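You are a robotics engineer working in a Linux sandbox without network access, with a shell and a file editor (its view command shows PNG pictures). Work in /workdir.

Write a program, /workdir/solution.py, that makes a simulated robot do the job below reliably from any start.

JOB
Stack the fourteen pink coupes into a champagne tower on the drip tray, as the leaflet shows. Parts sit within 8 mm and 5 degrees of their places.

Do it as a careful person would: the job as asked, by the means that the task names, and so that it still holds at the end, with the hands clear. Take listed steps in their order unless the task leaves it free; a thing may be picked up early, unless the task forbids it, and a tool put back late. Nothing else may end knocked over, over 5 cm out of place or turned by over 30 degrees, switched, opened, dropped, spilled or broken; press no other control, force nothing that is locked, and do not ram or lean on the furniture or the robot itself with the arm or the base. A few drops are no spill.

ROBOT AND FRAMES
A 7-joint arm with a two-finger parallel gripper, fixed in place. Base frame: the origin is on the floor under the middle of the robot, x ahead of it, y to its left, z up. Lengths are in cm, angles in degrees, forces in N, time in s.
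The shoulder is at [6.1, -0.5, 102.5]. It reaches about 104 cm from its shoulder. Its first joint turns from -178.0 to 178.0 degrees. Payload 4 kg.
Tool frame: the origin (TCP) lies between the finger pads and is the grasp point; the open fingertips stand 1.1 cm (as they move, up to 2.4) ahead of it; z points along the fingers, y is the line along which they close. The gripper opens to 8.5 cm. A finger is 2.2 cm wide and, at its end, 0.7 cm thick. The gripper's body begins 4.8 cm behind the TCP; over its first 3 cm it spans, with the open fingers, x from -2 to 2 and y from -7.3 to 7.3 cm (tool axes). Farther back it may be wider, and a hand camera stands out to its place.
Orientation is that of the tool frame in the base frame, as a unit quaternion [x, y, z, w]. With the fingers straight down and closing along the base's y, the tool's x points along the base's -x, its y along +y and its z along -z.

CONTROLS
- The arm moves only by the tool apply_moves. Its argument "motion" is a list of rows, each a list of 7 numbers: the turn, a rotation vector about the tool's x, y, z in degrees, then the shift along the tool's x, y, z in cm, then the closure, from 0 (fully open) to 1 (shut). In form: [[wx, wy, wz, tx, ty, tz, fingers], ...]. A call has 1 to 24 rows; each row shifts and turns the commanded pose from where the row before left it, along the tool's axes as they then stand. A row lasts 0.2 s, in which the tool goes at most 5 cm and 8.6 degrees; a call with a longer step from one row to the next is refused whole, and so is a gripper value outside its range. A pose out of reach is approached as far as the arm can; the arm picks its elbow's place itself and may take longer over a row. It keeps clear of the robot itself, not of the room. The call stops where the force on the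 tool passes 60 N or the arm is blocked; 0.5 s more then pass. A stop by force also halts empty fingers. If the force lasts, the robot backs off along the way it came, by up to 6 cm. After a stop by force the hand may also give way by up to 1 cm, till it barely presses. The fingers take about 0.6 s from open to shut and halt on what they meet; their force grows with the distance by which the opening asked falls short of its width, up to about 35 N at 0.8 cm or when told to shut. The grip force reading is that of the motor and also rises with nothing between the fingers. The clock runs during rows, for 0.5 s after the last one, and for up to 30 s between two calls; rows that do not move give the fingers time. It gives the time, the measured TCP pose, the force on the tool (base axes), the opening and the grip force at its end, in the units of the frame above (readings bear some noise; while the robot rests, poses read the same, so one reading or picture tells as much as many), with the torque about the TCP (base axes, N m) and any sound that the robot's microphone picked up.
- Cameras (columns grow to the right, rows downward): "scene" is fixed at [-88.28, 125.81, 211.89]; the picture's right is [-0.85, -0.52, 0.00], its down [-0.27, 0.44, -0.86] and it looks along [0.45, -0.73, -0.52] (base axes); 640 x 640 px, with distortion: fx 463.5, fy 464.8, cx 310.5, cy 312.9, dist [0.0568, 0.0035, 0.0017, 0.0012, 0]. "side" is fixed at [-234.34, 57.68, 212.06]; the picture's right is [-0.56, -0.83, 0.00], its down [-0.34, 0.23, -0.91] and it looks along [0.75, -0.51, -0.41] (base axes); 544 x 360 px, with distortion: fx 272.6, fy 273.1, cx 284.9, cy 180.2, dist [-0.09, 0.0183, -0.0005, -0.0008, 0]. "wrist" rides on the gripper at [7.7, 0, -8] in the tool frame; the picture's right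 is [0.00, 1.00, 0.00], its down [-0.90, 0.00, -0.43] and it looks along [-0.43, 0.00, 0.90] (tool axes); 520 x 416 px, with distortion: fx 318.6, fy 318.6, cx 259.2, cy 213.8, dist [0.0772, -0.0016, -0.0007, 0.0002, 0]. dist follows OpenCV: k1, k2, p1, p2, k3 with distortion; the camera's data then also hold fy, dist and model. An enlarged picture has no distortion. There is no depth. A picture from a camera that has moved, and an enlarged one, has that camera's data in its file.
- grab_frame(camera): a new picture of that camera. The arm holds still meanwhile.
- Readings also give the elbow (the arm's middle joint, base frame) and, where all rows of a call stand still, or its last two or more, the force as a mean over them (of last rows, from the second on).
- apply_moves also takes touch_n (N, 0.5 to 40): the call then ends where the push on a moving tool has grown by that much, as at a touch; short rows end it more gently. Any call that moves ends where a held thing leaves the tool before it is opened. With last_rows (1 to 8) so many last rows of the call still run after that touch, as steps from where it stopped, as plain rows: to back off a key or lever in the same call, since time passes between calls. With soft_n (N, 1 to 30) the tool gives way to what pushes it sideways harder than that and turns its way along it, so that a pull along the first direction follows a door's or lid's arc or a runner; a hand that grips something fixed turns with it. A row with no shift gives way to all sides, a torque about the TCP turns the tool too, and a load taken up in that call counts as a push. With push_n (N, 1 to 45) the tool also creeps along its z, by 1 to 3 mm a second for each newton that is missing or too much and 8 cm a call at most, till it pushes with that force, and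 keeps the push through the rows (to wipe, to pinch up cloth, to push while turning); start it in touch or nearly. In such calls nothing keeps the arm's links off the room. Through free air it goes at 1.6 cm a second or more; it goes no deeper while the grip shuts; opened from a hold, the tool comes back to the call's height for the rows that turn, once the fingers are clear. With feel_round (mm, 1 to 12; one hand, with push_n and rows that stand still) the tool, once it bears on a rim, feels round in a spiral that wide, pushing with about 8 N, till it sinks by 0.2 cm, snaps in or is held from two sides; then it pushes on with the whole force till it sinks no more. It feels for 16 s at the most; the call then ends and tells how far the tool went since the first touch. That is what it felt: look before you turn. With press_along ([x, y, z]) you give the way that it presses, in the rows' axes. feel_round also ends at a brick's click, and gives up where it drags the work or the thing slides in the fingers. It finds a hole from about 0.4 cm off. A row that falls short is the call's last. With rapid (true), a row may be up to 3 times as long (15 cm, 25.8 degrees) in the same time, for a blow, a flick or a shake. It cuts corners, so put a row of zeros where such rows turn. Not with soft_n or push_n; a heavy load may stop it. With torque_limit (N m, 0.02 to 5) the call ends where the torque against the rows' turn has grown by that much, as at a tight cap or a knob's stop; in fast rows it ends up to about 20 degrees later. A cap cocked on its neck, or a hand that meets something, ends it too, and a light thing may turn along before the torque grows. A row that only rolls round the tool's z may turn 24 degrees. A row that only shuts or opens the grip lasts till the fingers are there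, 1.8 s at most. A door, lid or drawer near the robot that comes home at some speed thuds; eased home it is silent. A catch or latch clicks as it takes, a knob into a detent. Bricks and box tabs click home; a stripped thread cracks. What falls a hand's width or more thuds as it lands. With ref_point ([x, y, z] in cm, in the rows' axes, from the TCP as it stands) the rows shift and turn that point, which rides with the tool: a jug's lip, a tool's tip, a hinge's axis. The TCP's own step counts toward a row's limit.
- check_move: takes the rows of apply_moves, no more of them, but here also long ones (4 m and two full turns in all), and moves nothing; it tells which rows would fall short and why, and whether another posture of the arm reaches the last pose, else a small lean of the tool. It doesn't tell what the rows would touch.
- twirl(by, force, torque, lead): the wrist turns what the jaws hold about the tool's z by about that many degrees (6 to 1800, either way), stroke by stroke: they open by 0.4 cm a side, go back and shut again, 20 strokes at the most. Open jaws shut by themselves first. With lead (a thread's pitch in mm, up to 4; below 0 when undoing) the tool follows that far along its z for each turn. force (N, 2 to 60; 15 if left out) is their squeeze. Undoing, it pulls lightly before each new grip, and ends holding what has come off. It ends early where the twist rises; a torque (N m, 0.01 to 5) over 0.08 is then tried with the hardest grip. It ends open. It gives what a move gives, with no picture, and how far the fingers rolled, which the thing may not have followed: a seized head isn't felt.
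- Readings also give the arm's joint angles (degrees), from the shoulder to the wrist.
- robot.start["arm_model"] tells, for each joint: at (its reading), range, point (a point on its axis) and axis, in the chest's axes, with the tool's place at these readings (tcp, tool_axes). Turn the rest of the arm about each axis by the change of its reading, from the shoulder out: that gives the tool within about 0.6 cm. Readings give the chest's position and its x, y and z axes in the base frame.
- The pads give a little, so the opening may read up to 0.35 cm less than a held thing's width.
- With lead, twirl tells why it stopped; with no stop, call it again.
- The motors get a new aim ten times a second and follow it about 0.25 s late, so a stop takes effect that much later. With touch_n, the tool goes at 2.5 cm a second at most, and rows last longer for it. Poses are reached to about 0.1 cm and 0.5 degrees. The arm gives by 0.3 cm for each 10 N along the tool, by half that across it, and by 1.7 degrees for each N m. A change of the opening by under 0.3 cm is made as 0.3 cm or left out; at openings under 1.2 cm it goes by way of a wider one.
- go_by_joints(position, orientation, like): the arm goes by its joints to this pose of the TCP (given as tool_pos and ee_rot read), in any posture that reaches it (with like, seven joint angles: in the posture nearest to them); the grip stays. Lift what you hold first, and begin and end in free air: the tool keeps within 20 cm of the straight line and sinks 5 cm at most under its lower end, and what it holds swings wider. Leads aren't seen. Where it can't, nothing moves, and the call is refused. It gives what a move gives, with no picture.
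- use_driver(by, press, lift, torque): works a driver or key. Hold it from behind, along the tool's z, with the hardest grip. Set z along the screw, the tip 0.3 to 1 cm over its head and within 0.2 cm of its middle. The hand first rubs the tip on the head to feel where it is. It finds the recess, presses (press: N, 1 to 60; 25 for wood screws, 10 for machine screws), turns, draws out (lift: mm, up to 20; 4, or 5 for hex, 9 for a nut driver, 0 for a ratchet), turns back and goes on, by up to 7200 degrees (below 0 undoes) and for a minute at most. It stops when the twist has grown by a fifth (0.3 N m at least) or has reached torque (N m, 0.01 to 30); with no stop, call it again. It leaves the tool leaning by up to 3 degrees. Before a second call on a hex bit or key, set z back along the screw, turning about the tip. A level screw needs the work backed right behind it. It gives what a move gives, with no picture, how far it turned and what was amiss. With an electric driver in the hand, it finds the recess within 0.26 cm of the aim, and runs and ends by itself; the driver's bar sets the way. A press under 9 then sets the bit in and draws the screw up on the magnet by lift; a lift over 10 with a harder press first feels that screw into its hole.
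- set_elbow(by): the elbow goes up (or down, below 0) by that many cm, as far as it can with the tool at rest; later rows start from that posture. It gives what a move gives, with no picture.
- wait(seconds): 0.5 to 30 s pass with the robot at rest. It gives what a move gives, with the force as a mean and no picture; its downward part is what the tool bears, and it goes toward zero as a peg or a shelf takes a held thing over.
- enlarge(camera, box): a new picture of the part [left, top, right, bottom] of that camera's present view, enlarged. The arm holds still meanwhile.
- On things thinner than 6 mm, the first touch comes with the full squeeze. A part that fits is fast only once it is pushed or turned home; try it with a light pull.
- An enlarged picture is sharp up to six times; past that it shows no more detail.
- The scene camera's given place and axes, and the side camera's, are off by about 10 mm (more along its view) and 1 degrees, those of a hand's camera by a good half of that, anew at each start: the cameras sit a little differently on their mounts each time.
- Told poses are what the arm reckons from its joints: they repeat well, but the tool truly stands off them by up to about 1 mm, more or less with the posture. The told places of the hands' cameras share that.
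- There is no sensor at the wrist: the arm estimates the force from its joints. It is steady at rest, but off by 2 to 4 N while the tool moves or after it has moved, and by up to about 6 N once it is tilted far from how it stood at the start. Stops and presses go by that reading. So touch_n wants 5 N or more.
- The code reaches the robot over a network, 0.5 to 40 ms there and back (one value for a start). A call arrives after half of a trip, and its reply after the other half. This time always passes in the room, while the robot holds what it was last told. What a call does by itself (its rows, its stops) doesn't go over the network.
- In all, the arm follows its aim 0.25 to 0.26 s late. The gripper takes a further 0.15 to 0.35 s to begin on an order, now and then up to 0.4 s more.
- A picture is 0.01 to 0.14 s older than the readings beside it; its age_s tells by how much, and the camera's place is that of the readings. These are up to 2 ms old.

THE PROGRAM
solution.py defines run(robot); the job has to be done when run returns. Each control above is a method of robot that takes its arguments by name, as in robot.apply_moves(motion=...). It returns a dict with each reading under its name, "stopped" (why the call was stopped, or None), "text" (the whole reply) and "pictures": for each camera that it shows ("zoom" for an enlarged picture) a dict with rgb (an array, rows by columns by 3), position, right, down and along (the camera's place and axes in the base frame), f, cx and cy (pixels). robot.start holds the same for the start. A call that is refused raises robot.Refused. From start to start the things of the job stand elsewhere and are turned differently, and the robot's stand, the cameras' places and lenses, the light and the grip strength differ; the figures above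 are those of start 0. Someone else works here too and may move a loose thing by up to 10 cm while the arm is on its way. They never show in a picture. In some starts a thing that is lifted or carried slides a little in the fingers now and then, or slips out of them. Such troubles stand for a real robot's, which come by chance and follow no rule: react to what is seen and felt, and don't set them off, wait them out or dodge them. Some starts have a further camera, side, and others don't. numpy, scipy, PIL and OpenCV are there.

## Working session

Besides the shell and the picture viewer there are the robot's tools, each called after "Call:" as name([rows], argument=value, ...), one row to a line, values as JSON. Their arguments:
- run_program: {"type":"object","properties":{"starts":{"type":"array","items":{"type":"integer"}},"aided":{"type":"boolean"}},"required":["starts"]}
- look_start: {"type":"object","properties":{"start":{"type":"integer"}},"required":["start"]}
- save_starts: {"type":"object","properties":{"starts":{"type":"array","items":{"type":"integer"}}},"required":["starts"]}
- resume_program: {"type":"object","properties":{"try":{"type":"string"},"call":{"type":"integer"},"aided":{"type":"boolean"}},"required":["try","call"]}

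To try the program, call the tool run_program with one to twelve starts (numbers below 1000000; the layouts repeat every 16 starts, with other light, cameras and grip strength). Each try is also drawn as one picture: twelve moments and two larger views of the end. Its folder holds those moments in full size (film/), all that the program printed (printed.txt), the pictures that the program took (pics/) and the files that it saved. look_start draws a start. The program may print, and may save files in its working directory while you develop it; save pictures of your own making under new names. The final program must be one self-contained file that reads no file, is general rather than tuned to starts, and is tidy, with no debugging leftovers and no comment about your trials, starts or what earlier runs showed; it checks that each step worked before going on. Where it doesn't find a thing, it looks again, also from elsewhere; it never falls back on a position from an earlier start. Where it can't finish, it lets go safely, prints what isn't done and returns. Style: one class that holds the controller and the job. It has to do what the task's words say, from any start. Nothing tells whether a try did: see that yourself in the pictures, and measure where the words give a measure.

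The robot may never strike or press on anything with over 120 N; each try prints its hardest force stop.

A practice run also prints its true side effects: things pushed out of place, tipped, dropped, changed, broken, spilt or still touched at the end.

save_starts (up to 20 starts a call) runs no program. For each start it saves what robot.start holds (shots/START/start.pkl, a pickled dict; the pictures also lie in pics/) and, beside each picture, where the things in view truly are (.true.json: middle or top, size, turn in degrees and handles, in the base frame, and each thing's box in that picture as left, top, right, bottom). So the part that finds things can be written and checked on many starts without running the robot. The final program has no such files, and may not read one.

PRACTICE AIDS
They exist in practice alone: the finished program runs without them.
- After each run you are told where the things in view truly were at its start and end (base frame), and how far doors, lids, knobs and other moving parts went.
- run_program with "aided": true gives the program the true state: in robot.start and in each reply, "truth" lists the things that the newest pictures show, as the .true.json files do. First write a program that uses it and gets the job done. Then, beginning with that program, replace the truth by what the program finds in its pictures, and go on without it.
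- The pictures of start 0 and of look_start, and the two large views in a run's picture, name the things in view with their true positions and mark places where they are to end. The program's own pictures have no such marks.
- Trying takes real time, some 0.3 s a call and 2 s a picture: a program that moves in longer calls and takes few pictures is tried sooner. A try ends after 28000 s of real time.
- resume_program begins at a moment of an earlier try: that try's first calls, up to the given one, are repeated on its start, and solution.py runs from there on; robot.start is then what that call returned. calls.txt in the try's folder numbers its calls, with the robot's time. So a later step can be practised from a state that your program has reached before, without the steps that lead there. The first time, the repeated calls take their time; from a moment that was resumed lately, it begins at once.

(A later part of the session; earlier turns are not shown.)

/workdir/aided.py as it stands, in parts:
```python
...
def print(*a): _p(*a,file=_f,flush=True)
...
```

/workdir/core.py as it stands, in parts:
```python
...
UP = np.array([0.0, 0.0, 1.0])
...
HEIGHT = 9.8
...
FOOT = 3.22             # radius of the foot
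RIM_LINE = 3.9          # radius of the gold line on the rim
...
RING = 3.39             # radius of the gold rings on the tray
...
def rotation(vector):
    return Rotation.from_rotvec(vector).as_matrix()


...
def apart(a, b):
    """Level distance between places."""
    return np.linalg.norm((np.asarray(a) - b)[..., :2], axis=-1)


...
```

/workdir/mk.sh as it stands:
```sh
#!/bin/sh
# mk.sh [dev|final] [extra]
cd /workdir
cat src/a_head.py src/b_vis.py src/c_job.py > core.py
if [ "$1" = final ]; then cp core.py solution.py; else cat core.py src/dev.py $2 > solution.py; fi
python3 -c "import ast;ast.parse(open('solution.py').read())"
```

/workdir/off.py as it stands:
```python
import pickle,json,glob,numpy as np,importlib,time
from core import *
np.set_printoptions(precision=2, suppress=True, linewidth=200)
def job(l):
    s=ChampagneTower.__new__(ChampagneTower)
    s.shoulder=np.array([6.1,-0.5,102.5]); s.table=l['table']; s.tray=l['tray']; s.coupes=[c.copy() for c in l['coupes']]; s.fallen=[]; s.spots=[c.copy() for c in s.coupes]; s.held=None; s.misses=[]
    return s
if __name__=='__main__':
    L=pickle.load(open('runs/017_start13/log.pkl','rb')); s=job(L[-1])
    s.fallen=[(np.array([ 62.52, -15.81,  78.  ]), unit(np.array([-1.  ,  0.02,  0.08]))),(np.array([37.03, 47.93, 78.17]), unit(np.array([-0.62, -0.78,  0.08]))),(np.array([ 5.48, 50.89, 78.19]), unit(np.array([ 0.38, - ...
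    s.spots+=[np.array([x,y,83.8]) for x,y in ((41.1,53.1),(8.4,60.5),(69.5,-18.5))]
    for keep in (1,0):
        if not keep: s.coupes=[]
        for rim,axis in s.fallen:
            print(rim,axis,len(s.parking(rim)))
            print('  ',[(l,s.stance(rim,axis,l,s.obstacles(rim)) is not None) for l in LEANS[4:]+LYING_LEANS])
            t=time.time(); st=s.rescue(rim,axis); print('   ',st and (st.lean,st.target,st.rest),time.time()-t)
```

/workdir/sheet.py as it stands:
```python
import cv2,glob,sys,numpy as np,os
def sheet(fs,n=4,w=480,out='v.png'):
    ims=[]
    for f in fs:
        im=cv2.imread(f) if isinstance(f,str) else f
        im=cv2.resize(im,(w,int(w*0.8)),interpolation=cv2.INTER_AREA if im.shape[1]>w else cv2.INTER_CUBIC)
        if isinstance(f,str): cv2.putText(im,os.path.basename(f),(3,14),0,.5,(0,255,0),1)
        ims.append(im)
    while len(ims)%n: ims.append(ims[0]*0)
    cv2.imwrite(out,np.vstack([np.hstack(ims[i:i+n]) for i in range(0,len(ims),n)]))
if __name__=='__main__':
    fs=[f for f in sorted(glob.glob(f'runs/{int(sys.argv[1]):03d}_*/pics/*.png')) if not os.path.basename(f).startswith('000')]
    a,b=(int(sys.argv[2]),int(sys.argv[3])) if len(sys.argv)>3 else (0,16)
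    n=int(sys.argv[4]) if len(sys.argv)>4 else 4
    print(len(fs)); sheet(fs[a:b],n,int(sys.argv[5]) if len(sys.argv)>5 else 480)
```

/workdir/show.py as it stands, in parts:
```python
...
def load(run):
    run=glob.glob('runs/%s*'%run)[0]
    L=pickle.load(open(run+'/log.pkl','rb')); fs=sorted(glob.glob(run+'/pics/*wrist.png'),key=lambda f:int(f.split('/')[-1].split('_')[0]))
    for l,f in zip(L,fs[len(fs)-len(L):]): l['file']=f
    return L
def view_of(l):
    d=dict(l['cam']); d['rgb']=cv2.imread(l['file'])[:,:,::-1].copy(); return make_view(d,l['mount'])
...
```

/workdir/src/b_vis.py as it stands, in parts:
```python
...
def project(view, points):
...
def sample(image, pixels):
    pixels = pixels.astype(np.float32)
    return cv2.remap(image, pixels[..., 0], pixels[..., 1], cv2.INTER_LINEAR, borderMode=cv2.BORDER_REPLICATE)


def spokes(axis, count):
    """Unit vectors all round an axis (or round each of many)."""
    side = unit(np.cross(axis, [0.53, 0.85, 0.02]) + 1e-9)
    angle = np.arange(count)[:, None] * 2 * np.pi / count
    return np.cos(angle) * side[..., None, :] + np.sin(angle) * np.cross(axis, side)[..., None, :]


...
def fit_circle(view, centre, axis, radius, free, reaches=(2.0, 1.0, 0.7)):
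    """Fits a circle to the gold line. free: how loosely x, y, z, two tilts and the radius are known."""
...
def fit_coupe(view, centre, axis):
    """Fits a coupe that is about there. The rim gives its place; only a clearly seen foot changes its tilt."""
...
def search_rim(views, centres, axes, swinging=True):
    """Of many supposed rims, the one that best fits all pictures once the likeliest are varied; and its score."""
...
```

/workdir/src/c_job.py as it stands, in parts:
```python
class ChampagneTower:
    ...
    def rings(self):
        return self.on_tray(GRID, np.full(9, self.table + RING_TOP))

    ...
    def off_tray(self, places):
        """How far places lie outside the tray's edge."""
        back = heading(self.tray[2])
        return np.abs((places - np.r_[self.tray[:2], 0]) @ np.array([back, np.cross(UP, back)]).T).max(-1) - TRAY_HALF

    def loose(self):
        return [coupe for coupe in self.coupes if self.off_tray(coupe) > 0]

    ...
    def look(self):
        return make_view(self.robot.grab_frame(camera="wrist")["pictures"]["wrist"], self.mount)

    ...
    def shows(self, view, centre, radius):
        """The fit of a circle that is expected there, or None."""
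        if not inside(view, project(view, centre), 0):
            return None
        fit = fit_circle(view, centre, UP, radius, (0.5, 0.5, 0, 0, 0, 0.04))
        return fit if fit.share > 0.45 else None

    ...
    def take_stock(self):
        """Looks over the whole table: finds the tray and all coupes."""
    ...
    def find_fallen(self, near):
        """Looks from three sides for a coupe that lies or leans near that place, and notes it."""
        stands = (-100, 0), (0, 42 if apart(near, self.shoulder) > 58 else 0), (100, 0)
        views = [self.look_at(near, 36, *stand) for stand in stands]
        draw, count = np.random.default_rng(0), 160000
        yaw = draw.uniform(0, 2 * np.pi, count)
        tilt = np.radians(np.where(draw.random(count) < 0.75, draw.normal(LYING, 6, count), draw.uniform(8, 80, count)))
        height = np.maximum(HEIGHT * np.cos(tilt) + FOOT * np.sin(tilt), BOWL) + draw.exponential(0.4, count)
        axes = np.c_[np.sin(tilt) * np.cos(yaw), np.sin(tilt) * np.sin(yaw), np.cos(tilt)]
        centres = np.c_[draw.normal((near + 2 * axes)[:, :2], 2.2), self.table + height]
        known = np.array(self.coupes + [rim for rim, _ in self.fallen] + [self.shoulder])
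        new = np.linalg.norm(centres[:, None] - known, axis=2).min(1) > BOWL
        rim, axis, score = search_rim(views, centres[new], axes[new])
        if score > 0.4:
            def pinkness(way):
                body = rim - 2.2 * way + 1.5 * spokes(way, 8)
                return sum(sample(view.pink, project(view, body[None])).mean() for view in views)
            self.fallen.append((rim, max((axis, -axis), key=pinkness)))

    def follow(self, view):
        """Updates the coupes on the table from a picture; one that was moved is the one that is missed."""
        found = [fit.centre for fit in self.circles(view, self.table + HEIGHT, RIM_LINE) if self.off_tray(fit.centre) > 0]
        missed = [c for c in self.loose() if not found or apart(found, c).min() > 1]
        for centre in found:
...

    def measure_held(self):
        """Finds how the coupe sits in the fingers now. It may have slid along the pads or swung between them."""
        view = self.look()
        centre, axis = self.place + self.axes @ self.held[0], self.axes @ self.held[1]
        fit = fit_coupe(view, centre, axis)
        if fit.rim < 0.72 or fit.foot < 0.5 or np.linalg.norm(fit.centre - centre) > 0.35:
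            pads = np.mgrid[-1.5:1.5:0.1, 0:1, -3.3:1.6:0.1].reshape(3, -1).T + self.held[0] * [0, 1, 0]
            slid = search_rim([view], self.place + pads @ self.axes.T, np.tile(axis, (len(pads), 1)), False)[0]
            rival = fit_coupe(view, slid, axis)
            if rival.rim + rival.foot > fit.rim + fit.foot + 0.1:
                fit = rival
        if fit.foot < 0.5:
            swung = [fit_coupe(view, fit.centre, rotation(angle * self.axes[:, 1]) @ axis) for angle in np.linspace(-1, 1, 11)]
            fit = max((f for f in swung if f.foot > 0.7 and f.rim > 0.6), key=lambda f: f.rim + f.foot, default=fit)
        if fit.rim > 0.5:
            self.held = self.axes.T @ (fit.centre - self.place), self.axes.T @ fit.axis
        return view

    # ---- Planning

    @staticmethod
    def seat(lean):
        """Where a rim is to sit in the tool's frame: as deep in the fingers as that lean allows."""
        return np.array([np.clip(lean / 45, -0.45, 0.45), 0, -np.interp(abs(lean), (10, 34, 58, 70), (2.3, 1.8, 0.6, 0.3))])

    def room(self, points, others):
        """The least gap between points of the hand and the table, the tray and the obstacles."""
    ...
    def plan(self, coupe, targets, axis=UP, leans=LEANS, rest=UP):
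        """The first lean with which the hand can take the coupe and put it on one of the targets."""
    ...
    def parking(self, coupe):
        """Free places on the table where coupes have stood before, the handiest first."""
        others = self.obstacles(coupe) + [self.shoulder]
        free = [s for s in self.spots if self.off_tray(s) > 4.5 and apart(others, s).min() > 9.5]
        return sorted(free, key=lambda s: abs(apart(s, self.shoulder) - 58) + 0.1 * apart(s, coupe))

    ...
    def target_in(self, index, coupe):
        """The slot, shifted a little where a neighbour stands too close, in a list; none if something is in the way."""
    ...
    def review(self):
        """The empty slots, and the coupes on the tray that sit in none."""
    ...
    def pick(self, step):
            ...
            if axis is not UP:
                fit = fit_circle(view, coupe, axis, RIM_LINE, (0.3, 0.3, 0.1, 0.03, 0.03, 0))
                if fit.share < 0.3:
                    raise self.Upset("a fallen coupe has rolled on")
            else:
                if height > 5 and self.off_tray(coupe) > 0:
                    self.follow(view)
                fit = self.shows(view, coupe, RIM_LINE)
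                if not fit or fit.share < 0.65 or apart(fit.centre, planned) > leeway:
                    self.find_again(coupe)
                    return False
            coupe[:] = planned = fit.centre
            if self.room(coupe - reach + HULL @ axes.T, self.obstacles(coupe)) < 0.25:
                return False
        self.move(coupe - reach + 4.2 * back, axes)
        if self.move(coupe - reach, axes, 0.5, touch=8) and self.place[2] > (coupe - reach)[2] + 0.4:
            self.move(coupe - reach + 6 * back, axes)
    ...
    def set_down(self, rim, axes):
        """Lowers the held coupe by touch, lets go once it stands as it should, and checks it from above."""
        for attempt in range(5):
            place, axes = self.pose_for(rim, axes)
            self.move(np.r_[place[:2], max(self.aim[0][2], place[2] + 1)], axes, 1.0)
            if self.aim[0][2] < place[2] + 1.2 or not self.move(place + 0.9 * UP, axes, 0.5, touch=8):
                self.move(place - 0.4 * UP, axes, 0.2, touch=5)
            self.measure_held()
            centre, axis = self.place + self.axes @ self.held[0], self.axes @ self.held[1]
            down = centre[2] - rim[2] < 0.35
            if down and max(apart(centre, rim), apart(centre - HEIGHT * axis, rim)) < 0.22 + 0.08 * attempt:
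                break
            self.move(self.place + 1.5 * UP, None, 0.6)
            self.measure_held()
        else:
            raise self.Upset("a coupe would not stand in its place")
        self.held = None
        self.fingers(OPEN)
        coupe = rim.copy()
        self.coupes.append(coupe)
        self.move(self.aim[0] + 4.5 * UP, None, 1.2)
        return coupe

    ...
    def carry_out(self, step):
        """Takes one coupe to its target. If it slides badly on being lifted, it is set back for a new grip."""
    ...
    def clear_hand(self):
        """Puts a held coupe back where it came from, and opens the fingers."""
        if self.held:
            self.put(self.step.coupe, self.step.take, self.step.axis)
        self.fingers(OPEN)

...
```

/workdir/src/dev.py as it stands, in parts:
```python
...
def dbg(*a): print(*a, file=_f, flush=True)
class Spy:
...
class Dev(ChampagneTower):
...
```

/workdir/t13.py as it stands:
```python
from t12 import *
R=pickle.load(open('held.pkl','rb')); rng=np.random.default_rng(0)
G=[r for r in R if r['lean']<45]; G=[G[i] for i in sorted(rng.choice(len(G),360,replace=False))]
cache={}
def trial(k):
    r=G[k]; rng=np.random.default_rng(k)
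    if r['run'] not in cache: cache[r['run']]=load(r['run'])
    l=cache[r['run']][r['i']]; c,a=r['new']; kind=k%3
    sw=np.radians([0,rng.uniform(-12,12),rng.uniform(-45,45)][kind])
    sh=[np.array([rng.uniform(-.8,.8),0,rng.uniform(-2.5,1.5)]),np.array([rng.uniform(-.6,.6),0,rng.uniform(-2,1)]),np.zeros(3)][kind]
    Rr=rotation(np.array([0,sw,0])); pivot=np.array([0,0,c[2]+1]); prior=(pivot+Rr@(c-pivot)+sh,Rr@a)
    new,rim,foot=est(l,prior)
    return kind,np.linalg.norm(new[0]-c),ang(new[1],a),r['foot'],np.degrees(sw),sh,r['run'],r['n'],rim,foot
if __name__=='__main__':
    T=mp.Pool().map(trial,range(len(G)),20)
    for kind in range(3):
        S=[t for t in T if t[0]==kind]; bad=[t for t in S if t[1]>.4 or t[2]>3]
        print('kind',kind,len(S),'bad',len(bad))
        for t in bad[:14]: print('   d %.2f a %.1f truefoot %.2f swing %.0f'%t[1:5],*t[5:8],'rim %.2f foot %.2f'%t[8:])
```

View /workdir/v.png

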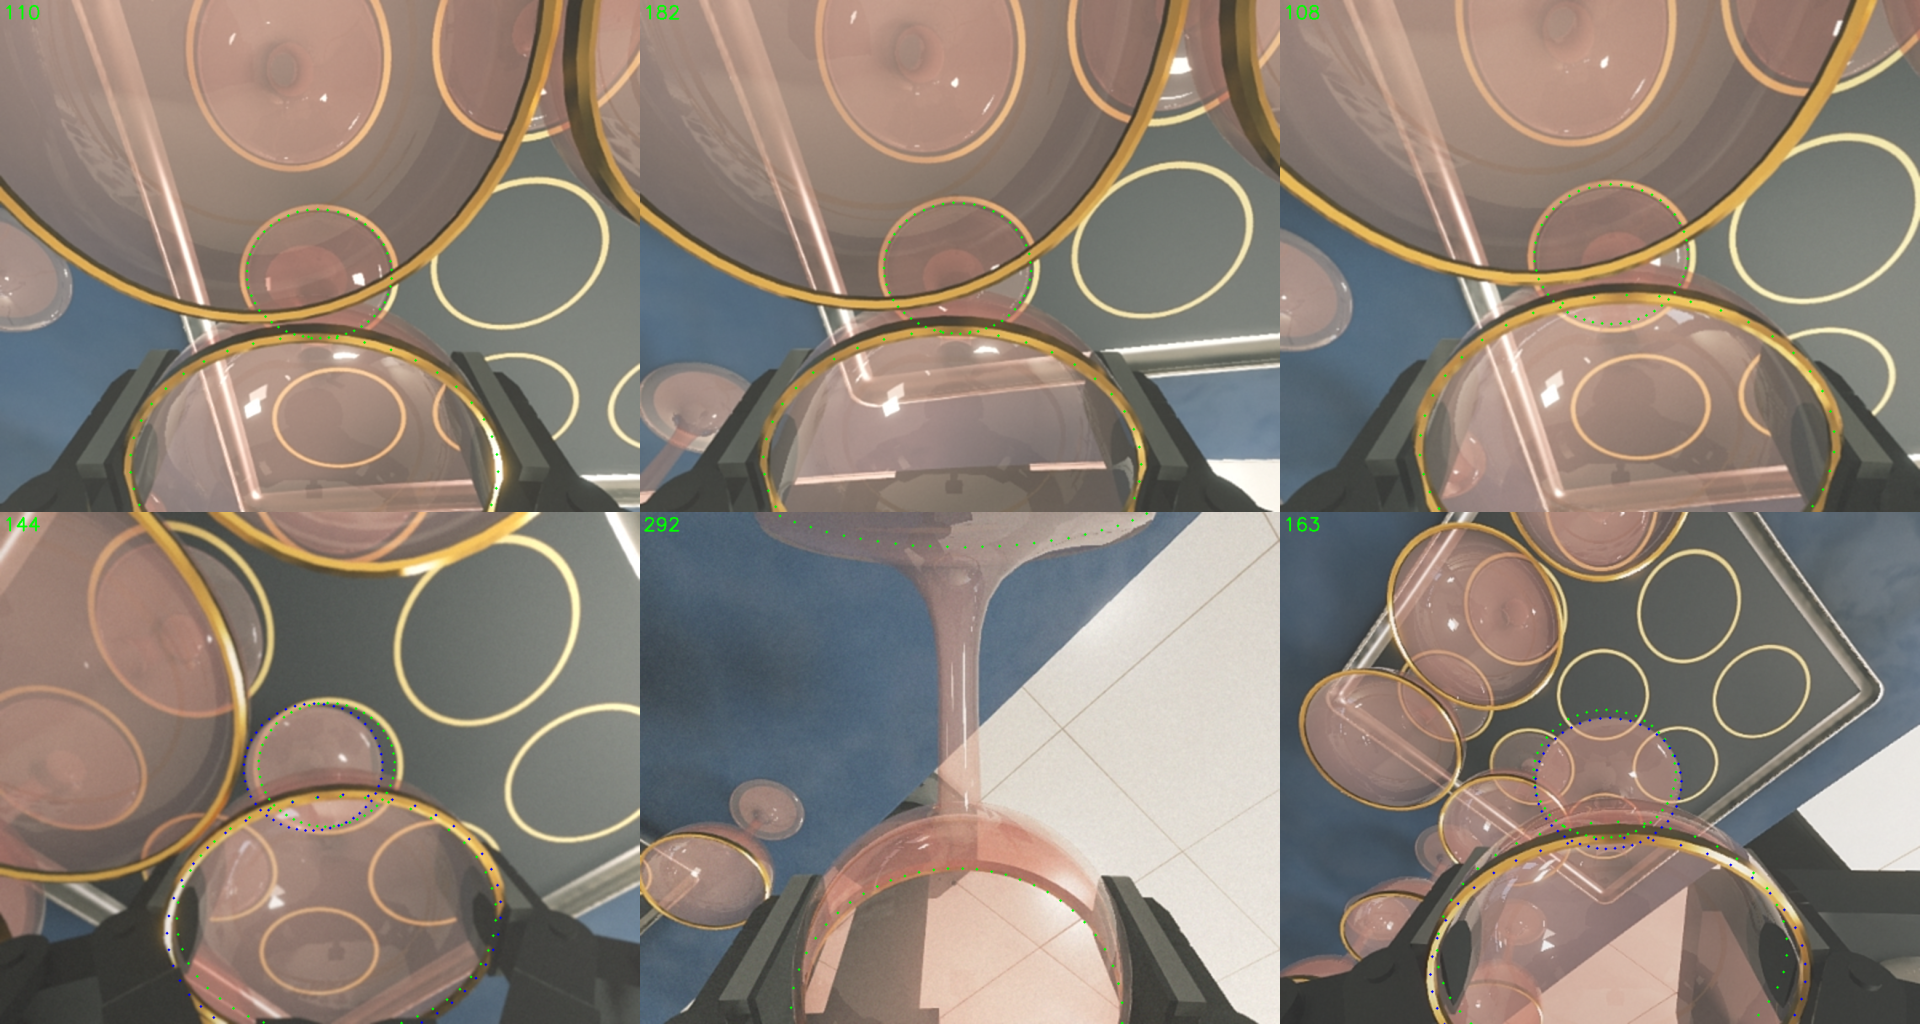

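```bash
cd /workdir && python3 - <<'E'
p='src/c_job.py'; s=open(p).read()
a=s.index('    def measure_held'); b=s.index('    # ---- Planning')
s=s[:a]+'''    def measure_held(self):
        """Finds how the coupe sits in the fingers now. It may have slid along the pads or swung between them."""
        view = self.look()
        centre, axis = self.place + self.axes @ self.held[0], self.axes @ self.held[1]
        pads = np.mgrid[-1.5:1.5:0.1, 0:1, -3.3:1.6:0.1].reshape(3, -1).T + self.held[0] * [0, 1, 0]

        def search(angle):
            swung = rotation(angle * self.axes[:, 1]) @ axis
            slid = search_rim([view], self.place + pads @ self.axes.T, np.tile(swung, (len(pads), 1)), False)[0]
            return fit_coupe(view, slid, swung)
        fit = fit_coupe(view, centre, axis)
        if fit.rim < 0.72 or fit.foot < 0.5 or np.linalg.norm(fit.centre - centre) > 0.35:
            fit = max(fit, search(0), key=lambda f: f.rim + f.foot + 0.1 * (f is fit))
        if fit.foot < 0.5 or fit.rim < 0.5:
            clear = [f for f in map(search, np.linspace(-0.9, 0.9, 12)) if f.foot > 0.6 and f.rim > max(0.65, fit.rim - 0.1)]
            fit = max(clear, key=lambda f: f.rim + f.foot, default=fit)
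        if fit.rim > 0.5:
            self.held = self.axes.T @ (fit.centre - self.place), self.axes.T @ fit.axis
        return view

'''+s[b:]
open(p,'w').write(s)
E
./mk.sh dev; export OMP_NUM_THREADS=1 OPENBLAS_NUM_THREADS=1; time timeout 200 python3 t12.py | cut -c1-130;  time timeout 370 python3 t13.py
```

```text
1255 rim [0.07 0.69 0.71 0.9 ] foot [-0.31  0.27  0.57  0.7   0.83] d [0.08 0.18 0.42] a [0.32 0.82 1.53]
015_start16 223 lean 1 d 1.62 a 1.6 rim 0.65 foot 0.64 [-0.14 -0.01  1.61] 
015_start16 282 lean 0 d 0.72 a 0.5 rim 0.84 foot 0.80 [-0.03  0.01 -0.72] 
015_start18 60 lean 0 d 0.43 a 0.2 rim 0.98 foot 0.84 [-0.07  0.06  0.42] 
015_start18 108 lean 0 d 0.05 a 0.0 rim 1.00 foot -0.05 [-0.01 -0.01 -0.04] 
015_start18 167 lean 1 d 1.58 a 1.0 rim 0.73 foot 0.90 [-0.    0.12  1.57] 
015_start18 323 lean 1 d 0.45 a 0.7 rim 0.95 foot 0.87 [-0.04 -0.01  0.45] 
015_start23 108 lean 0 d 0.02 a 0.0 rim 0.88 foot 0.18 [-0.    0.02 -0.  ] 
015_start23 121 lean 1 d 1.69 a 0.6 rim 0.73 foot 0.89 [ 0.03 -0.15  1.68] 
015_start23 144 lean 4 d 0.47 a 3.8 rim 0.86 foot 0.89 [ 0.23  0.02 -0.41] 
015_start23 190 lean 0 d 0.12 a 0.0 rim 0.86 foot 0.01 [ 0.04  0.   -0.11] 
015_start26 81 lean 18 d 0.55 a 1.5 rim 0.77 foot 0.92 [-0.12  0.    0.54] 
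015_start26 320 lean 3 d 0.40 a 2.7 rim 0.78 foot 0.87 [ 0.02 -0.01  0.4 ] 
015_start27 167 lean 0 d 0.10 a 0.0 rim 0.86 foot 0.12 [-0.03 -0.04  0.09] 
015_start30 176 lean 0 d 0.06 a 0.0 rim 0.97 foot 0.07 [-0.04 -0.03  0.02] 
018_start13 134 lean 83 d 0.44 a 2.7 rim 0.71 foot 0.62 [-0.18  0.15  0.37] 
018_start13 154 lean 83 d 0.67 a 1.5 rim 0.64 foot 0.46 [-0.31  0.14  0.57] 
020_start13 127 lean 67 d 0.45 a 1.4 rim 0.98 foot 0.72 [-0.17  0.08  0.41] 
020_start13 129 lean 65 d 0.27 a 2.3 rim 1.00 foot 0.67 [ 0.14  0.15 -0.18] 
020_start13 292 lean 85 d 0.00 a 0.0 rim 0.07 foot 0.22 [0. 0. 0.] UNSEEN
021_start34 106 lean 0 d 0.05 a 0.0 rim 0.97 foot -0.01 [ 0.02 -0.01 -0.04] 
021_start35 147 lean 29 d 0.16 a 2.9 rim 0.71 foot 0.97 [ 0.07 -0.01 -0.14] 
021_start35 237 lean 32 d 0.23 a 4.7 rim 0.76 foot 0.98 [ 0.14  0.02 -0.18] 
021_start35 246 lean 34 d 0.02 a 2.5 rim 0.79 foot 0.99 [ 0.02 -0.    0.01] 
021_start36 163 lean 1 d 0.61 a 1.1 rim 1.00 foot 0.70 [ 0.01  0.1  -0.61] 
021_start39 110 lean 1 d 0.05 a 0.0 rim 1.00 foot -0.31 [ 0.02 -0.02 -0.04] 
021_start39 182 lean 0 d 0.03 a 0.0 rim 1.00 foot -0.22 [0.02 0.02 0.02] 
021_start42 155 lean 0 d 0.56 a 0.2 rim 0.98 foot 0.98 [-0.07  0.   -0.56] 
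kind 0 120 bad 0
kind 1 120 bad 3
   d 2.02 a 9.2 truefoot 0.31 swing 9 [-0.47  0.   -1.96] 021_start33 202 rim 0.00 foot 0.57
   d 0.80 a 8.6 truefoot 0.43 swing 9 [-0.19  0.    0.72] 021_start34 311 rim 0.00 foot 0.02
   d 0.07 a 11.1 truefoot 0.98 swing 11 [0.45 0.   0.14] 021_start38 47 rim 0.86 foot 0.21
kind 2 120 bad 9
   d 0.42 a 24.1 truefoot 0.44 swing 24 [0. 0. 0.] 015_start18 329 rim 0.10 foot -0.07
   d 0.52 a 30.0 truefoot 0.60 swing 30 [0. 0. 0.] 015_start22 235 rim 0.04 foot 0.15
   d 1.97 a 31.4 truefoot 0.52 swing -31 [0. 0. 0.] 015_start28 319 rim 0.63 foot -0.18
   d 0.51 a 29.8 truefoot 0.60 swing 30 [0. 0. 0.] 019_start8 301 rim 0.00 foot 0.06
   d 1.05 a 13.5 truefoot 0.50 swing 13 [0. 0. 0.] 019_start8 647 rim 0.57 foot 0.17
   d 0.34 a 19.3 truefoot -0.31 swing 19 [0. 0. 0.] 021_start39 110 rim 0.21 foot 0.06
   d 0.25 a 4.9 truefoot 0.37 swing -5 [0. 0. 0.] 021_start42 351 rim 0.86 foot 0.10
   d 2.13 a 40.2 truefoot 0.29 swing -40 [0. 0. 0.] 021_start43 108 rim 0.53 foot -0.03
   d 0.20 a 11.2 truefoot 0.57 swing 11 [0. 0. 0.] 021_start43 307 rim 0.32 foot -0.15
real	1m44.848s
user	3m3.447s
sys	0m17.712s

real	2m12.398s
user	3m45.053s
sys	0m35.476s
```

```bash
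cd /workdir && cat > t14.py <<'E'
from show import *
import multiprocessing as mp, os, collections
def one(run):
    L=load(run); out=[]
    for i,l in enumerate(L):
        tag=l['tag']
        if l['table'] is None or not l['coupes']: continue
        s=job(l); lean=np.degrees(np.arccos(-l['R'][2,2])); C=np.array(l['coupes'])
        if tag[0] in('pick','check'):
            c=C[apart(C,l['p']).argmin()]; v=view_of(l); h=l['p'][2]-c[2]
            if apart(c,l['p'])>2: continue
            f=fit_circle(v,c,UP,RIM_LINE,(.5,.5,0,0,0,.04))
            out.append((tag[0]+('_hi' if h>7 else '_lo'),round(lean/8)*8,f.share,f.seen,run,l['n']))
        elif 'measure_held' in tag and i+1<len(L) and l['held'] is not None and s.off_tray(l['p'])<0 and 'measure_held' in L[i-1]['tag'] and 'pick' in L[i-2]['tag']:
            v=view_of(l); marks=[(r,RING) for r in s.rings()]+[(c,RIM_LINE) for c in s.coupes if s.off_tray(c)<0]
            m=[apart(f.centre,c) for f,c in [(s.shows(v,*k),k[0]) for k in marks] if f]
            out.append(('tray_n',len(marks)-9,len(m),0,run,l['n'])); out.append(('tray_miss',0,-np.median(m) if m else -9,0,run,l['n']))
    return out
if __name__=='__main__':
    runs=[os.path.basename(r) for r in sorted(glob.glob('runs/01[59]_*')+glob.glob('runs/02[0-9]_*')) if os.path.exists(r+'/log.pkl')]
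    R=sum(mp.Pool().map(one,runs,1),[]); D=collections.defaultdict(list)
    for r in R: D[r[:2]].append(r[2:])
    for k in sorted(D):
        v=sorted(D[k]); print(k,len(v),np.percentile([x[0] for x in v],[0,5,50]),'seen min %.2f'%min(x[1] for x in v),v[0][2:])
    import re
    Z=collections.defaultdict(list)
    for run in runs:
        T=[t for t in open('runs/%s/dbg.txt'%run) if not t.startswith('      #')]
        for a,b in zip(T,T[1:]):
            if '=== step' in a: tz=float(a.split('->')[1].split(']')[0].split()[-1]); lean=int(a.split('lean')[1].split()[0])
            if 'PLACED' in b and 'HELD' in a:
                z=float(a.split('rim')[1].split(']')[0].split()[-1])-tz
                if abs(z)<.45: Z[lean].append(z)
    for k in sorted(Z): print('touch z, lean',k,len(Z[k]),np.percentile(Z[k],[0,50,100]))
E
export OMP_NUM_THREADS=1 OPENBLAS_NUM_THREADS=1; time timeout 500 python3 t14.py
```

```text
/workdir/t14.py:8: RuntimeWarning: invalid value encountered in arccos
  s=job(l); lean=np.degrees(np.arccos(-l['R'][2,2])); C=np.array(l['coupes'])
/workdir/t14.py:8: RuntimeWarning: invalid value encountered in arccos
  s=job(l); lean=np.degrees(np.arccos(-l['R'][2,2])); C=np.array(l['coupes'])
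multiprocessing.pool.RemoteTraceback: 
"""
Traceback (most recent call last):
  File "/workdir/t14.py", line 13, in one
    out.append((tag[0]+('_hi' if h>7 else '_lo'),round(lean/8)*8,f.share,f.seen,run,l['n']))
                                                 ~~~~~^^^^^^^^
ValueError: cannot convert float NaN to integer
"""

The above exception was the direct cause of the following exception:

Traceback (most recent call last):
  File "/workdir/t14.py", line 21, in <module>
    R=sum(mp.Pool().map(one,runs,1),[]); D=collections.defaultdict(list)
          ~~~~~~~~~~~~~^^^^^^^^^^^^
ValueError: cannot convert float NaN to integer

real	0m35.780s
user	1m6.163s
sys	0m1.416s
```

```bash
cd /workdir && sed -i "s/np.arccos(-l\['R'\]\[2,2\])/np.arccos(min(1,-l['R'][2,2]))/" t14.py; export OMP_NUM_THREADS=1 OPENBLAS_NUM_THREADS=1; time timeout 500 python3 t14.py
```

```text
('check_hi', 0) 247 [0.17 0.92 0.99] seen min 1.00 ('015_start28', 323)
('check_hi', 8) 43 [0.94 0.94 0.98] seen min 1.00 ('015_start17', 111)
('check_hi', 16) 31 [0.93 0.95 1.  ] seen min 1.00 ('021_start37', 90)
('check_hi', 24) 14 [0.99 0.99 1.  ] seen min 1.00 ('015_start27', 71)
('check_hi', 32) 3 [1. 1. 1.] seen min 1.00 ('015_start22', 50)
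('check_hi', 40) 1 [1. 1. 1.] seen min 1.00 ('019_start8', 631)
('check_hi', 48) 1 [0.77 0.77 0.77] seen min 0.77 ('019_start8', 217)
('check_hi', 56) 1 [0.61 0.61 0.61] seen min 0.61 ('020_start13', 329)
('check_hi', 64) 2 [0.51 0.51 0.52] seen min 0.51 ('020_start13', 138)
('pick_hi', 0) 260 [0.97 1.   1.  ] seen min 1.00 ('015_start30', 310)
('pick_hi', 8) 42 [1. 1. 1.] seen min 1.00 ('015_start16', 73)
('pick_hi', 16) 34 [1. 1. 1.] seen min 1.00 ('015_start16', 32)
('pick_hi', 24) 14 [1. 1. 1.] seen min 1.00 ('015_start17', 33)
('pick_hi', 32) 3 [1. 1. 1.] seen min 1.00 ('015_start22', 32)
('pick_lo', 0) 260 [0.   0.8  0.95] seen min 1.00 ('015_start28', 161)
('pick_lo', 8) 42 [0.92 0.96 1.  ] seen min 1.00 ('020_start13', 101)
('pick_lo', 16) 34 [0.03 0.57 1.  ] seen min 0.91 ('021_start42', 74)
('pick_lo', 24) 14 [0.9 0.9 1. ] seen min 0.90 ('021_start37', 33)
('pick_lo', 32) 3 [0.79 0.8  0.83] seen min 0.79 ('015_start22', 34)
('tray_miss', 0) 338 [-0.16 -0.06 -0.03] seen min 0.00 ('015_start26', 322)
('tray_n', 0) 26 [4.   4.25 7.  ] seen min 0.00 ('015_start22', 41)
('tray_n', 1) 24 [8. 8. 9.] seen min 0.00 ('015_start23', 62)
('tray_n', 2) 24 [7. 8. 9.] seen min 0.00 ('021_start32', 82)
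('tray_n', 3) 24 [ 8.    9.15 11.  ] seen min 0.00 ('015_start18', 103)
('tray_n', 4) 24 [11. 11. 11.] seen min 0.00 ('015_start16', 122)
('tray_n', 5) 24 [ 8.  8. 13.] seen min 0.00 ('015_start24', 142)
('tray_n', 6) 24 [5. 6. 8.] seen min 0.00 ('015_start18', 185)
('tray_n', 7) 24 [9. 9. 9.] seen min 0.00 ('015_start16', 182)
('tray_n', 8) 24 [ 5.  5. 11.] seen min 0.00 ('015_start24', 202)
('tray_n', 9) 24 [13. 14. 15.] seen min 0.00 ('015_start18', 246)
('tray_n', 10) 24 [13.   14.15 15.  ] seen min 0.00 ('021_start40', 256)
('tray_n', 11) 24 [11. 13. 13.] seen min 0.00 ('021_start37', 262)
('tray_n', 12) 24 [12.   12.15 14.  ] seen min 0.00 ('015_start23', 304)
('tray_n', 13) 24 [ 6.    9.15 13.  ] seen min 0.00 ('021_start37', 302)
touch z, lean 0 248 [-0.16 -0.05  0.23]
touch z, lean 10 42 [-0.16 -0.02  0.13]
touch z, lean 18 31 [-0.11  0.14  0.22]
touch z, lean 26 14 [-0.08  0.13  0.22]
touch z, lean 34 3 [-0.16 -0.03  0.  ]
touch z, lean 42 1 [-0.03 -0.03 -0.03]
touch z, lean 50 1 [-0.02 -0.02 -0.02]
touch z, lean 58 1 [-0.04 -0.04 -0.04]
real	0m34.198s
user	1m6.105s
sys	0m1.116s
```

```bash
cd /workdir && python3 - <<'E'
p='src/c_job.py'; s=open(p).read()
def rep(a,b):
    global s
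    assert s.count(a)==1,(s.count(a),a)
    s=s.replace(a,b)
rep("if not fit or fit.share < 0.65 or apart(fit.centre, planned) > leeway:","if not fit or fit.share < 0.65 * fit.seen or apart(fit.centre, planned) > leeway:")
rep("down = centre[2] - rim[2] < 0.35\n","down = centre[2] - rim[2] < 0.35 + 0.1 * attempt\n")
rep('''        if score > 0.4:
            def pinkness(way):
                body = rim - 2.2 * way + 1.5 * spokes(way, 8)
                return sum(sample(view.pink, project(view, body[None])).mean() for view in views)
            self.fallen.append((rim, max((axis, -axis), key=pinkness)))
''','''
        def pinkness(way):
            body = rim - 2.2 * way + 1.5 * spokes(way, 8)
            return sum(sample(view.pink, project(view, body[None])).mean() for view in views)
        if score > 0.4 and axis[2] > np.cos(np.radians(6)) and self.off_tray(rim) > FOOT:
            self.coupes.append(np.r_[rim[:2], self.table + HEIGHT])
        elif score > 0.4:
            self.fallen.append((rim, max((axis, -axis), key=pinkness)))
''')
rep('"""Looks from three sides for a coupe that lies or leans near that place, and notes it."""','"""Looks from three sides for a coupe that lies, leans or was overlooked near that place, and notes it."""')
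open(p,'w').write(s)
E
cat > b5.py <<'E'
def run(robot):
    spy = Spy(robot); s = spy.job = Dev(spy)
    try:
        s.take_stock()
        for lean in (42, 50, 58, 42, 34, 26):
            empty = s.review()[0]
            for coupe in sorted(s.loose(), key=lambda c: -apart(c, s.shoulder)):
                step = s.plan(coupe, s.target_in(empty[0], None), UP, (lean,)) or s.plan(coupe, s.parking(coupe), UP, (lean,))
                if step:
                    try: s.carry_out(step)
                    except s.Upset as e:
                        dbg('UPSET', e); s.clear_hand(); s.take_stock()
                    break
    finally: pickle.dump(spy.log, open('log.pkl', 'wb'))
E
./mk.sh dev b5.py
```

```text
(no output)
```

Call:
run_program(starts=[35,41,38,34], aided=true)

```text
start 35: the program ran to its end; ended at 287 s after 166 calls; force stops 0; side effects: none; picture: runs/022_start35/film.png
truly, at the start (base frame, cm): drip tray middle [44.4, 20.9, 74.8], turned -45.0 degrees; champagne coupe middle [23.4, 28.8, 78.9], turned -131.0 degrees; champagne coupe middle [30.6, 40.3, 78.9], turned 125.0 degrees; champagne coupe middle [52.4, 50.7, 78.9], turned 96.0 degrees; champagne coupe middle [14.7, 59.6, 78.9], turned -85.0 degrees; champagne coupe middle [21.0, 47.5, 78.9], turned 129.0 degrees; champagne coupe middle [43.2, 67.8, 78.9], turned 56.0 degrees; champagne coupe middle [7.5, 44.3, 78.9], turned 145.0 degrees; champagne coupe middle [54.0, 0.8, 78.9], turned 135.0 degrees; champagne coupe middle [62.7, 10.4, 78.9], turned 132.0 degrees; champagne coupe middle [68.6, 26.9, 78.9], turned 125.0 degrees; champagne coupe middle [60.4, -10.5, 78.9], turned -7.0 degrees; champagne coupe middle [72.2, 3.0, 78.9], turned 117.0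 degrees; champagne coupe middle [81.5, 12.7, 78.9], turned -32.0 degrees; champagne coupe middle [84.4, -9.3, 78.9], turned 8.0 degrees
truly, at the end (base frame, cm): drip tray middle [44.4, 20.9, 74.8], turned -45.0 degrees; champagne coupe middle [23.4, 28.8, 78.9], turned -131.0 degrees; champagne coupe middle [30.6, 40.3, 78.9], turned 125.0 degrees; champagne coupe middle [38.7, 26.9, 79.4], turned 120.0 degrees; champagne coupe middle [14.7, 59.6, 78.9], turned -85.0 degrees; champagne coupe middle [21.0, 47.5, 78.9], turned 129.0 degrees; champagne coupe middle [50.4, 26.8, 79.4], turned 106.0 degrees; champagne coupe middle [7.5, 44.3, 78.9], turned 145.0 degrees; champagne coupe middle [54.0, 0.8, 78.9], turned 135.0 degrees; champagne coupe middle [62.7, 10.4, 78.9], turned 132.0 degrees; champagne coupe middle [68.6, 26.8, 78.9], turned 127.0 degrees; champagne coupe middle [60.4, -10.5, 78.9], turned -7.0 degrees; champagne coupe middle [72.2, 3.0, 78.9], turned 117.0 degrees; champagne coupe middle [56.3, 20.8, 79.4], turned 80.0 degrees; champagne coupe middle [44.7, 32.8, 79.4], turned 54.0 degrees; leaflet middle [89.3, 33.2, 87.3], turned -44.0 degrees

start 41: the program ran to its end; ended at 258 s after 146 calls; force stops 0; side effects: none; picture: runs/022_start41/film.png
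truly, at the start (base frame, cm): drip tray middle [39.8, 31.4, 74.8], turned -48.0 degrees; champagne coupe middle [15.0, 40.7, 78.9], turned 129.0 degrees; champagne coupe middle [24.3, 48.1, 78.9], turned 102.0 degrees; champagne coupe middle [33.4, 59.3, 78.9], turned -25.0 degrees; champagne coupe middle [6.0, 46.1, 78.9], turned 132.0 degrees; champagne coupe middle [14.9, 56.2, 78.9], turned 139.0 degrees; champagne coupe middle [20.6, 66.9, 78.9], turned 76.0 degrees; champagne coupe middle [-2.2, 60.7, 78.9], turned -58.0 degrees; champagne coupe middle [49.1, 9.2, 78.9], turned 137.0 degrees; champagne coupe middle [81.2, 21.4, 78.9], turned 129.0 degrees; champagne coupe middle [79.4, 7.5, 78.9], turned -45.0 degrees; champagne coupe middle [53.8, 0.1, 78.9], turned 136.0 degrees; champagne coupe middle [65.3, 6.3, 78.9], turned 123.0 degrees; champagne coupe middle [67.0, 24.5, 78.9], turned 166.0 degrees; champagne coupe middle [60.4, -8.7, 78.9], turned 137.0 degrees
truly, at the end (base frame, cm): drip tray middle [39.8, 31.4, 74.8], turned -48.0 degrees; champagne coupe middle [15.0, 40.7, 78.9], turned 129.0 degrees; champagne coupe middle [24.3, 48.1, 78.9], turned 102.0 degrees; champagne coupe middle [33.3, 59.3, 78.9], turned -26.0 degrees; champagne coupe middle [6.0, 46.1, 78.9], turned 132.0 degrees; champagne coupe middle [14.9, 56.2, 78.9], turned 139.0 degrees; champagne coupe middle [51.5, 30.7, 79.4], turned 112.0 degrees; champagne coupe middle [-2.2, 60.7, 78.9], turned -58.0 degrees; champagne coupe middle [49.1, 9.2, 78.9], turned 137.0 degrees; champagne coupe middle [40.4, 43.3, 79.4], turned 156.0 degrees; champagne coupe middle [46.0, 37.0, 79.4], turned 57.0 degrees; champagne coupe middle [53.8, 0.1, 78.9], turned 136.0 degrees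; champagne coupe middle [65.2, 6.2, 78.9], turned 123.0 degrees; champagne coupe middle [34.1, 37.7, 79.4], turned -164.0 degrees; champagne coupe middle [60.4, -8.7, 78.9], turned 137.0 degrees

start 38: the program ran to its end; ended at 281 s after 155 calls; force stops 0; side effects: none; picture: runs/022_start38/film.png
truly, at the start (base frame, cm): drip tray middle [36.9, 35.8, 74.8], turned -48.0 degrees; champagne coupe middle [13.6, 42.0, 78.9], turned -48.0 degrees; champagne coupe middle [19.4, 50.6, 78.9], turned 135.0 degrees; champagne coupe middle [29.6, 62.9, 78.9], turned -79.0 degrees; champagne coupe middle [2.8, 51.8, 78.9], turned 135.0 degrees; champagne coupe middle [11.3, 57.0, 78.9], turned 135.0 degrees; champagne coupe middle [29.2, 82.0, 78.9], turned 14.0 degrees; champagne coupe middle [3.2, 67.4, 78.9], turned 128.0 degrees; champagne coupe middle [42.9, 11.0, 78.9], turned 137.0 degrees; champagne coupe middle [52.2, 17.5, 78.9], turned 135.0 degrees; champagne coupe middle [62.2, 28.8, 78.9], turned 129.0 degrees; champagne coupe middle [57.8, 4.4, 78.9], turned 142.0 degrees; champagne coupe middle [67.7, 11.8, 78.9], turned -169.0 degrees; champagne coupe middle [77.2, 21.1, 78.9], turned 55.0 degrees; champagne coupe middle [61.8, -10.0, 78.9], turned -147.0 degrees
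truly, at the end (base frame, cm): drip tray middle [36.9, 35.8, 74.8], turned -48.0 degrees; champagne coupe middle [13.6, 42.0, 78.9], turned -48.0 degrees; champagne coupe middle [19.4, 50.6, 78.9], turned 135.0 degrees; champagne coupe middle [31.2, 42.0, 79.4], turned -89.0 degrees; champagne coupe middle [2.8, 51.8, 78.9], turned 135.0 degrees; champagne coupe middle [11.3, 57.0, 78.9], turned 135.0 degrees; champagne coupe middle [37.5, 47.6, 79.4], turned -4.0 degrees; champagne coupe middle [48.6, 35.2, 79.4], turned 145.0 degrees; champagne coupe middle [42.9, 11.0, 78.9], turned 137.0 degrees; champagne coupe middle [52.2, 17.5, 78.9], turned 135.0 degrees; champagne coupe middle [62.0, 28.8, 78.9], turned 131.0 degrees; champagne coupe middle [57.8, 4.4, 78.9], turned 142.0 degrees; champagne coupe middle [67.7, 11.8, 78.9], turned -169.0 degrees; champagne coupe middle [43.3, 41.6, 79.4], turned 146.0 degrees; champagne coupe middle [61.8, -10.0, 78.9], turned -147.0 degrees; leaflet middle [86.8, 36.1, 87.3], turned -47.0 degrees

start 34: the program ran to its end; ended at 284 s after 156 calls; force stops 0; side effects: none; picture: runs/022_start34/film.png
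truly, at the start (base frame, cm): drip tray middle [43.6, -15.4, 74.8], turned -90.0 degrees; champagne coupe middle [33.6, 4.9, 78.9], turned 94.0 degrees; champagne coupe middle [44.7, 7.5, 78.9], turned 87.0 degrees; champagne coupe middle [66.5, -0.2, 78.9], turned 92.0 degrees; champagne coupe middle [32.7, 16.8, 78.9], turned 58.0 degrees; champagne coupe middle [46.2, 18.5, 78.9], turned -109.0 degrees; champagne coupe middle [61.8, 26.7, 78.9], turned -65.0 degrees; champagne coupe middle [41.2, 33.4, 78.9], turned -9.0 degrees; champagne coupe middle [31.2, -36.7, 78.9], turned 89.0 degrees; champagne coupe middle [46.2, -37.2, 78.9], turned 97.0 degrees; champagne coupe middle [27.0, -47.6, 78.9], turned 175.0 degrees; champagne coupe middle [37.7, -47.9, 78.9], turned 171.0 degrees; champagne coupe middle [37.5, -59.3, 78.9], turned -6.0 degrees
truly, at the end (base frame, cm): drip tray middle [43.6, -15.4, 74.8], turned -90.0 degrees; champagne coupe middle [33.6, 4.9, 78.9], turned 94.0 degrees; champagne coupe middle [44.7, 7.5, 78.9], turned 87.0 degrees; champagne coupe middle [66.5, -0.1, 78.9], turned 91.0 degrees; champagne coupe middle [32.7, 16.8, 78.9], turned 58.0 degrees; champagne coupe middle [46.2, 18.5, 78.9], turned -109.0 degrees; champagne coupe middle [43.6, -7.0, 79.4], turned -57.0 degrees; champagne coupe middle [41.2, 33.4, 78.9], turned -9.0 degrees; champagne coupe middle [31.2, -36.7, 78.9], turned 89.0 degrees; champagne coupe middle [46.2, -37.2, 78.9], turned 97.0 degrees; champagne coupe middle [27.0, -47.6, 78.9], turned 175.0 degrees; champagne coupe middle [37.7, -47.9, 78.9], turned 171.0 degrees; champagne coupe middle [52.0, -7.0, 79.4], turned 174.0 degrees; champagne coupe middle [51.9, -15.4, 79.4], turned 56.0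 degrees
```

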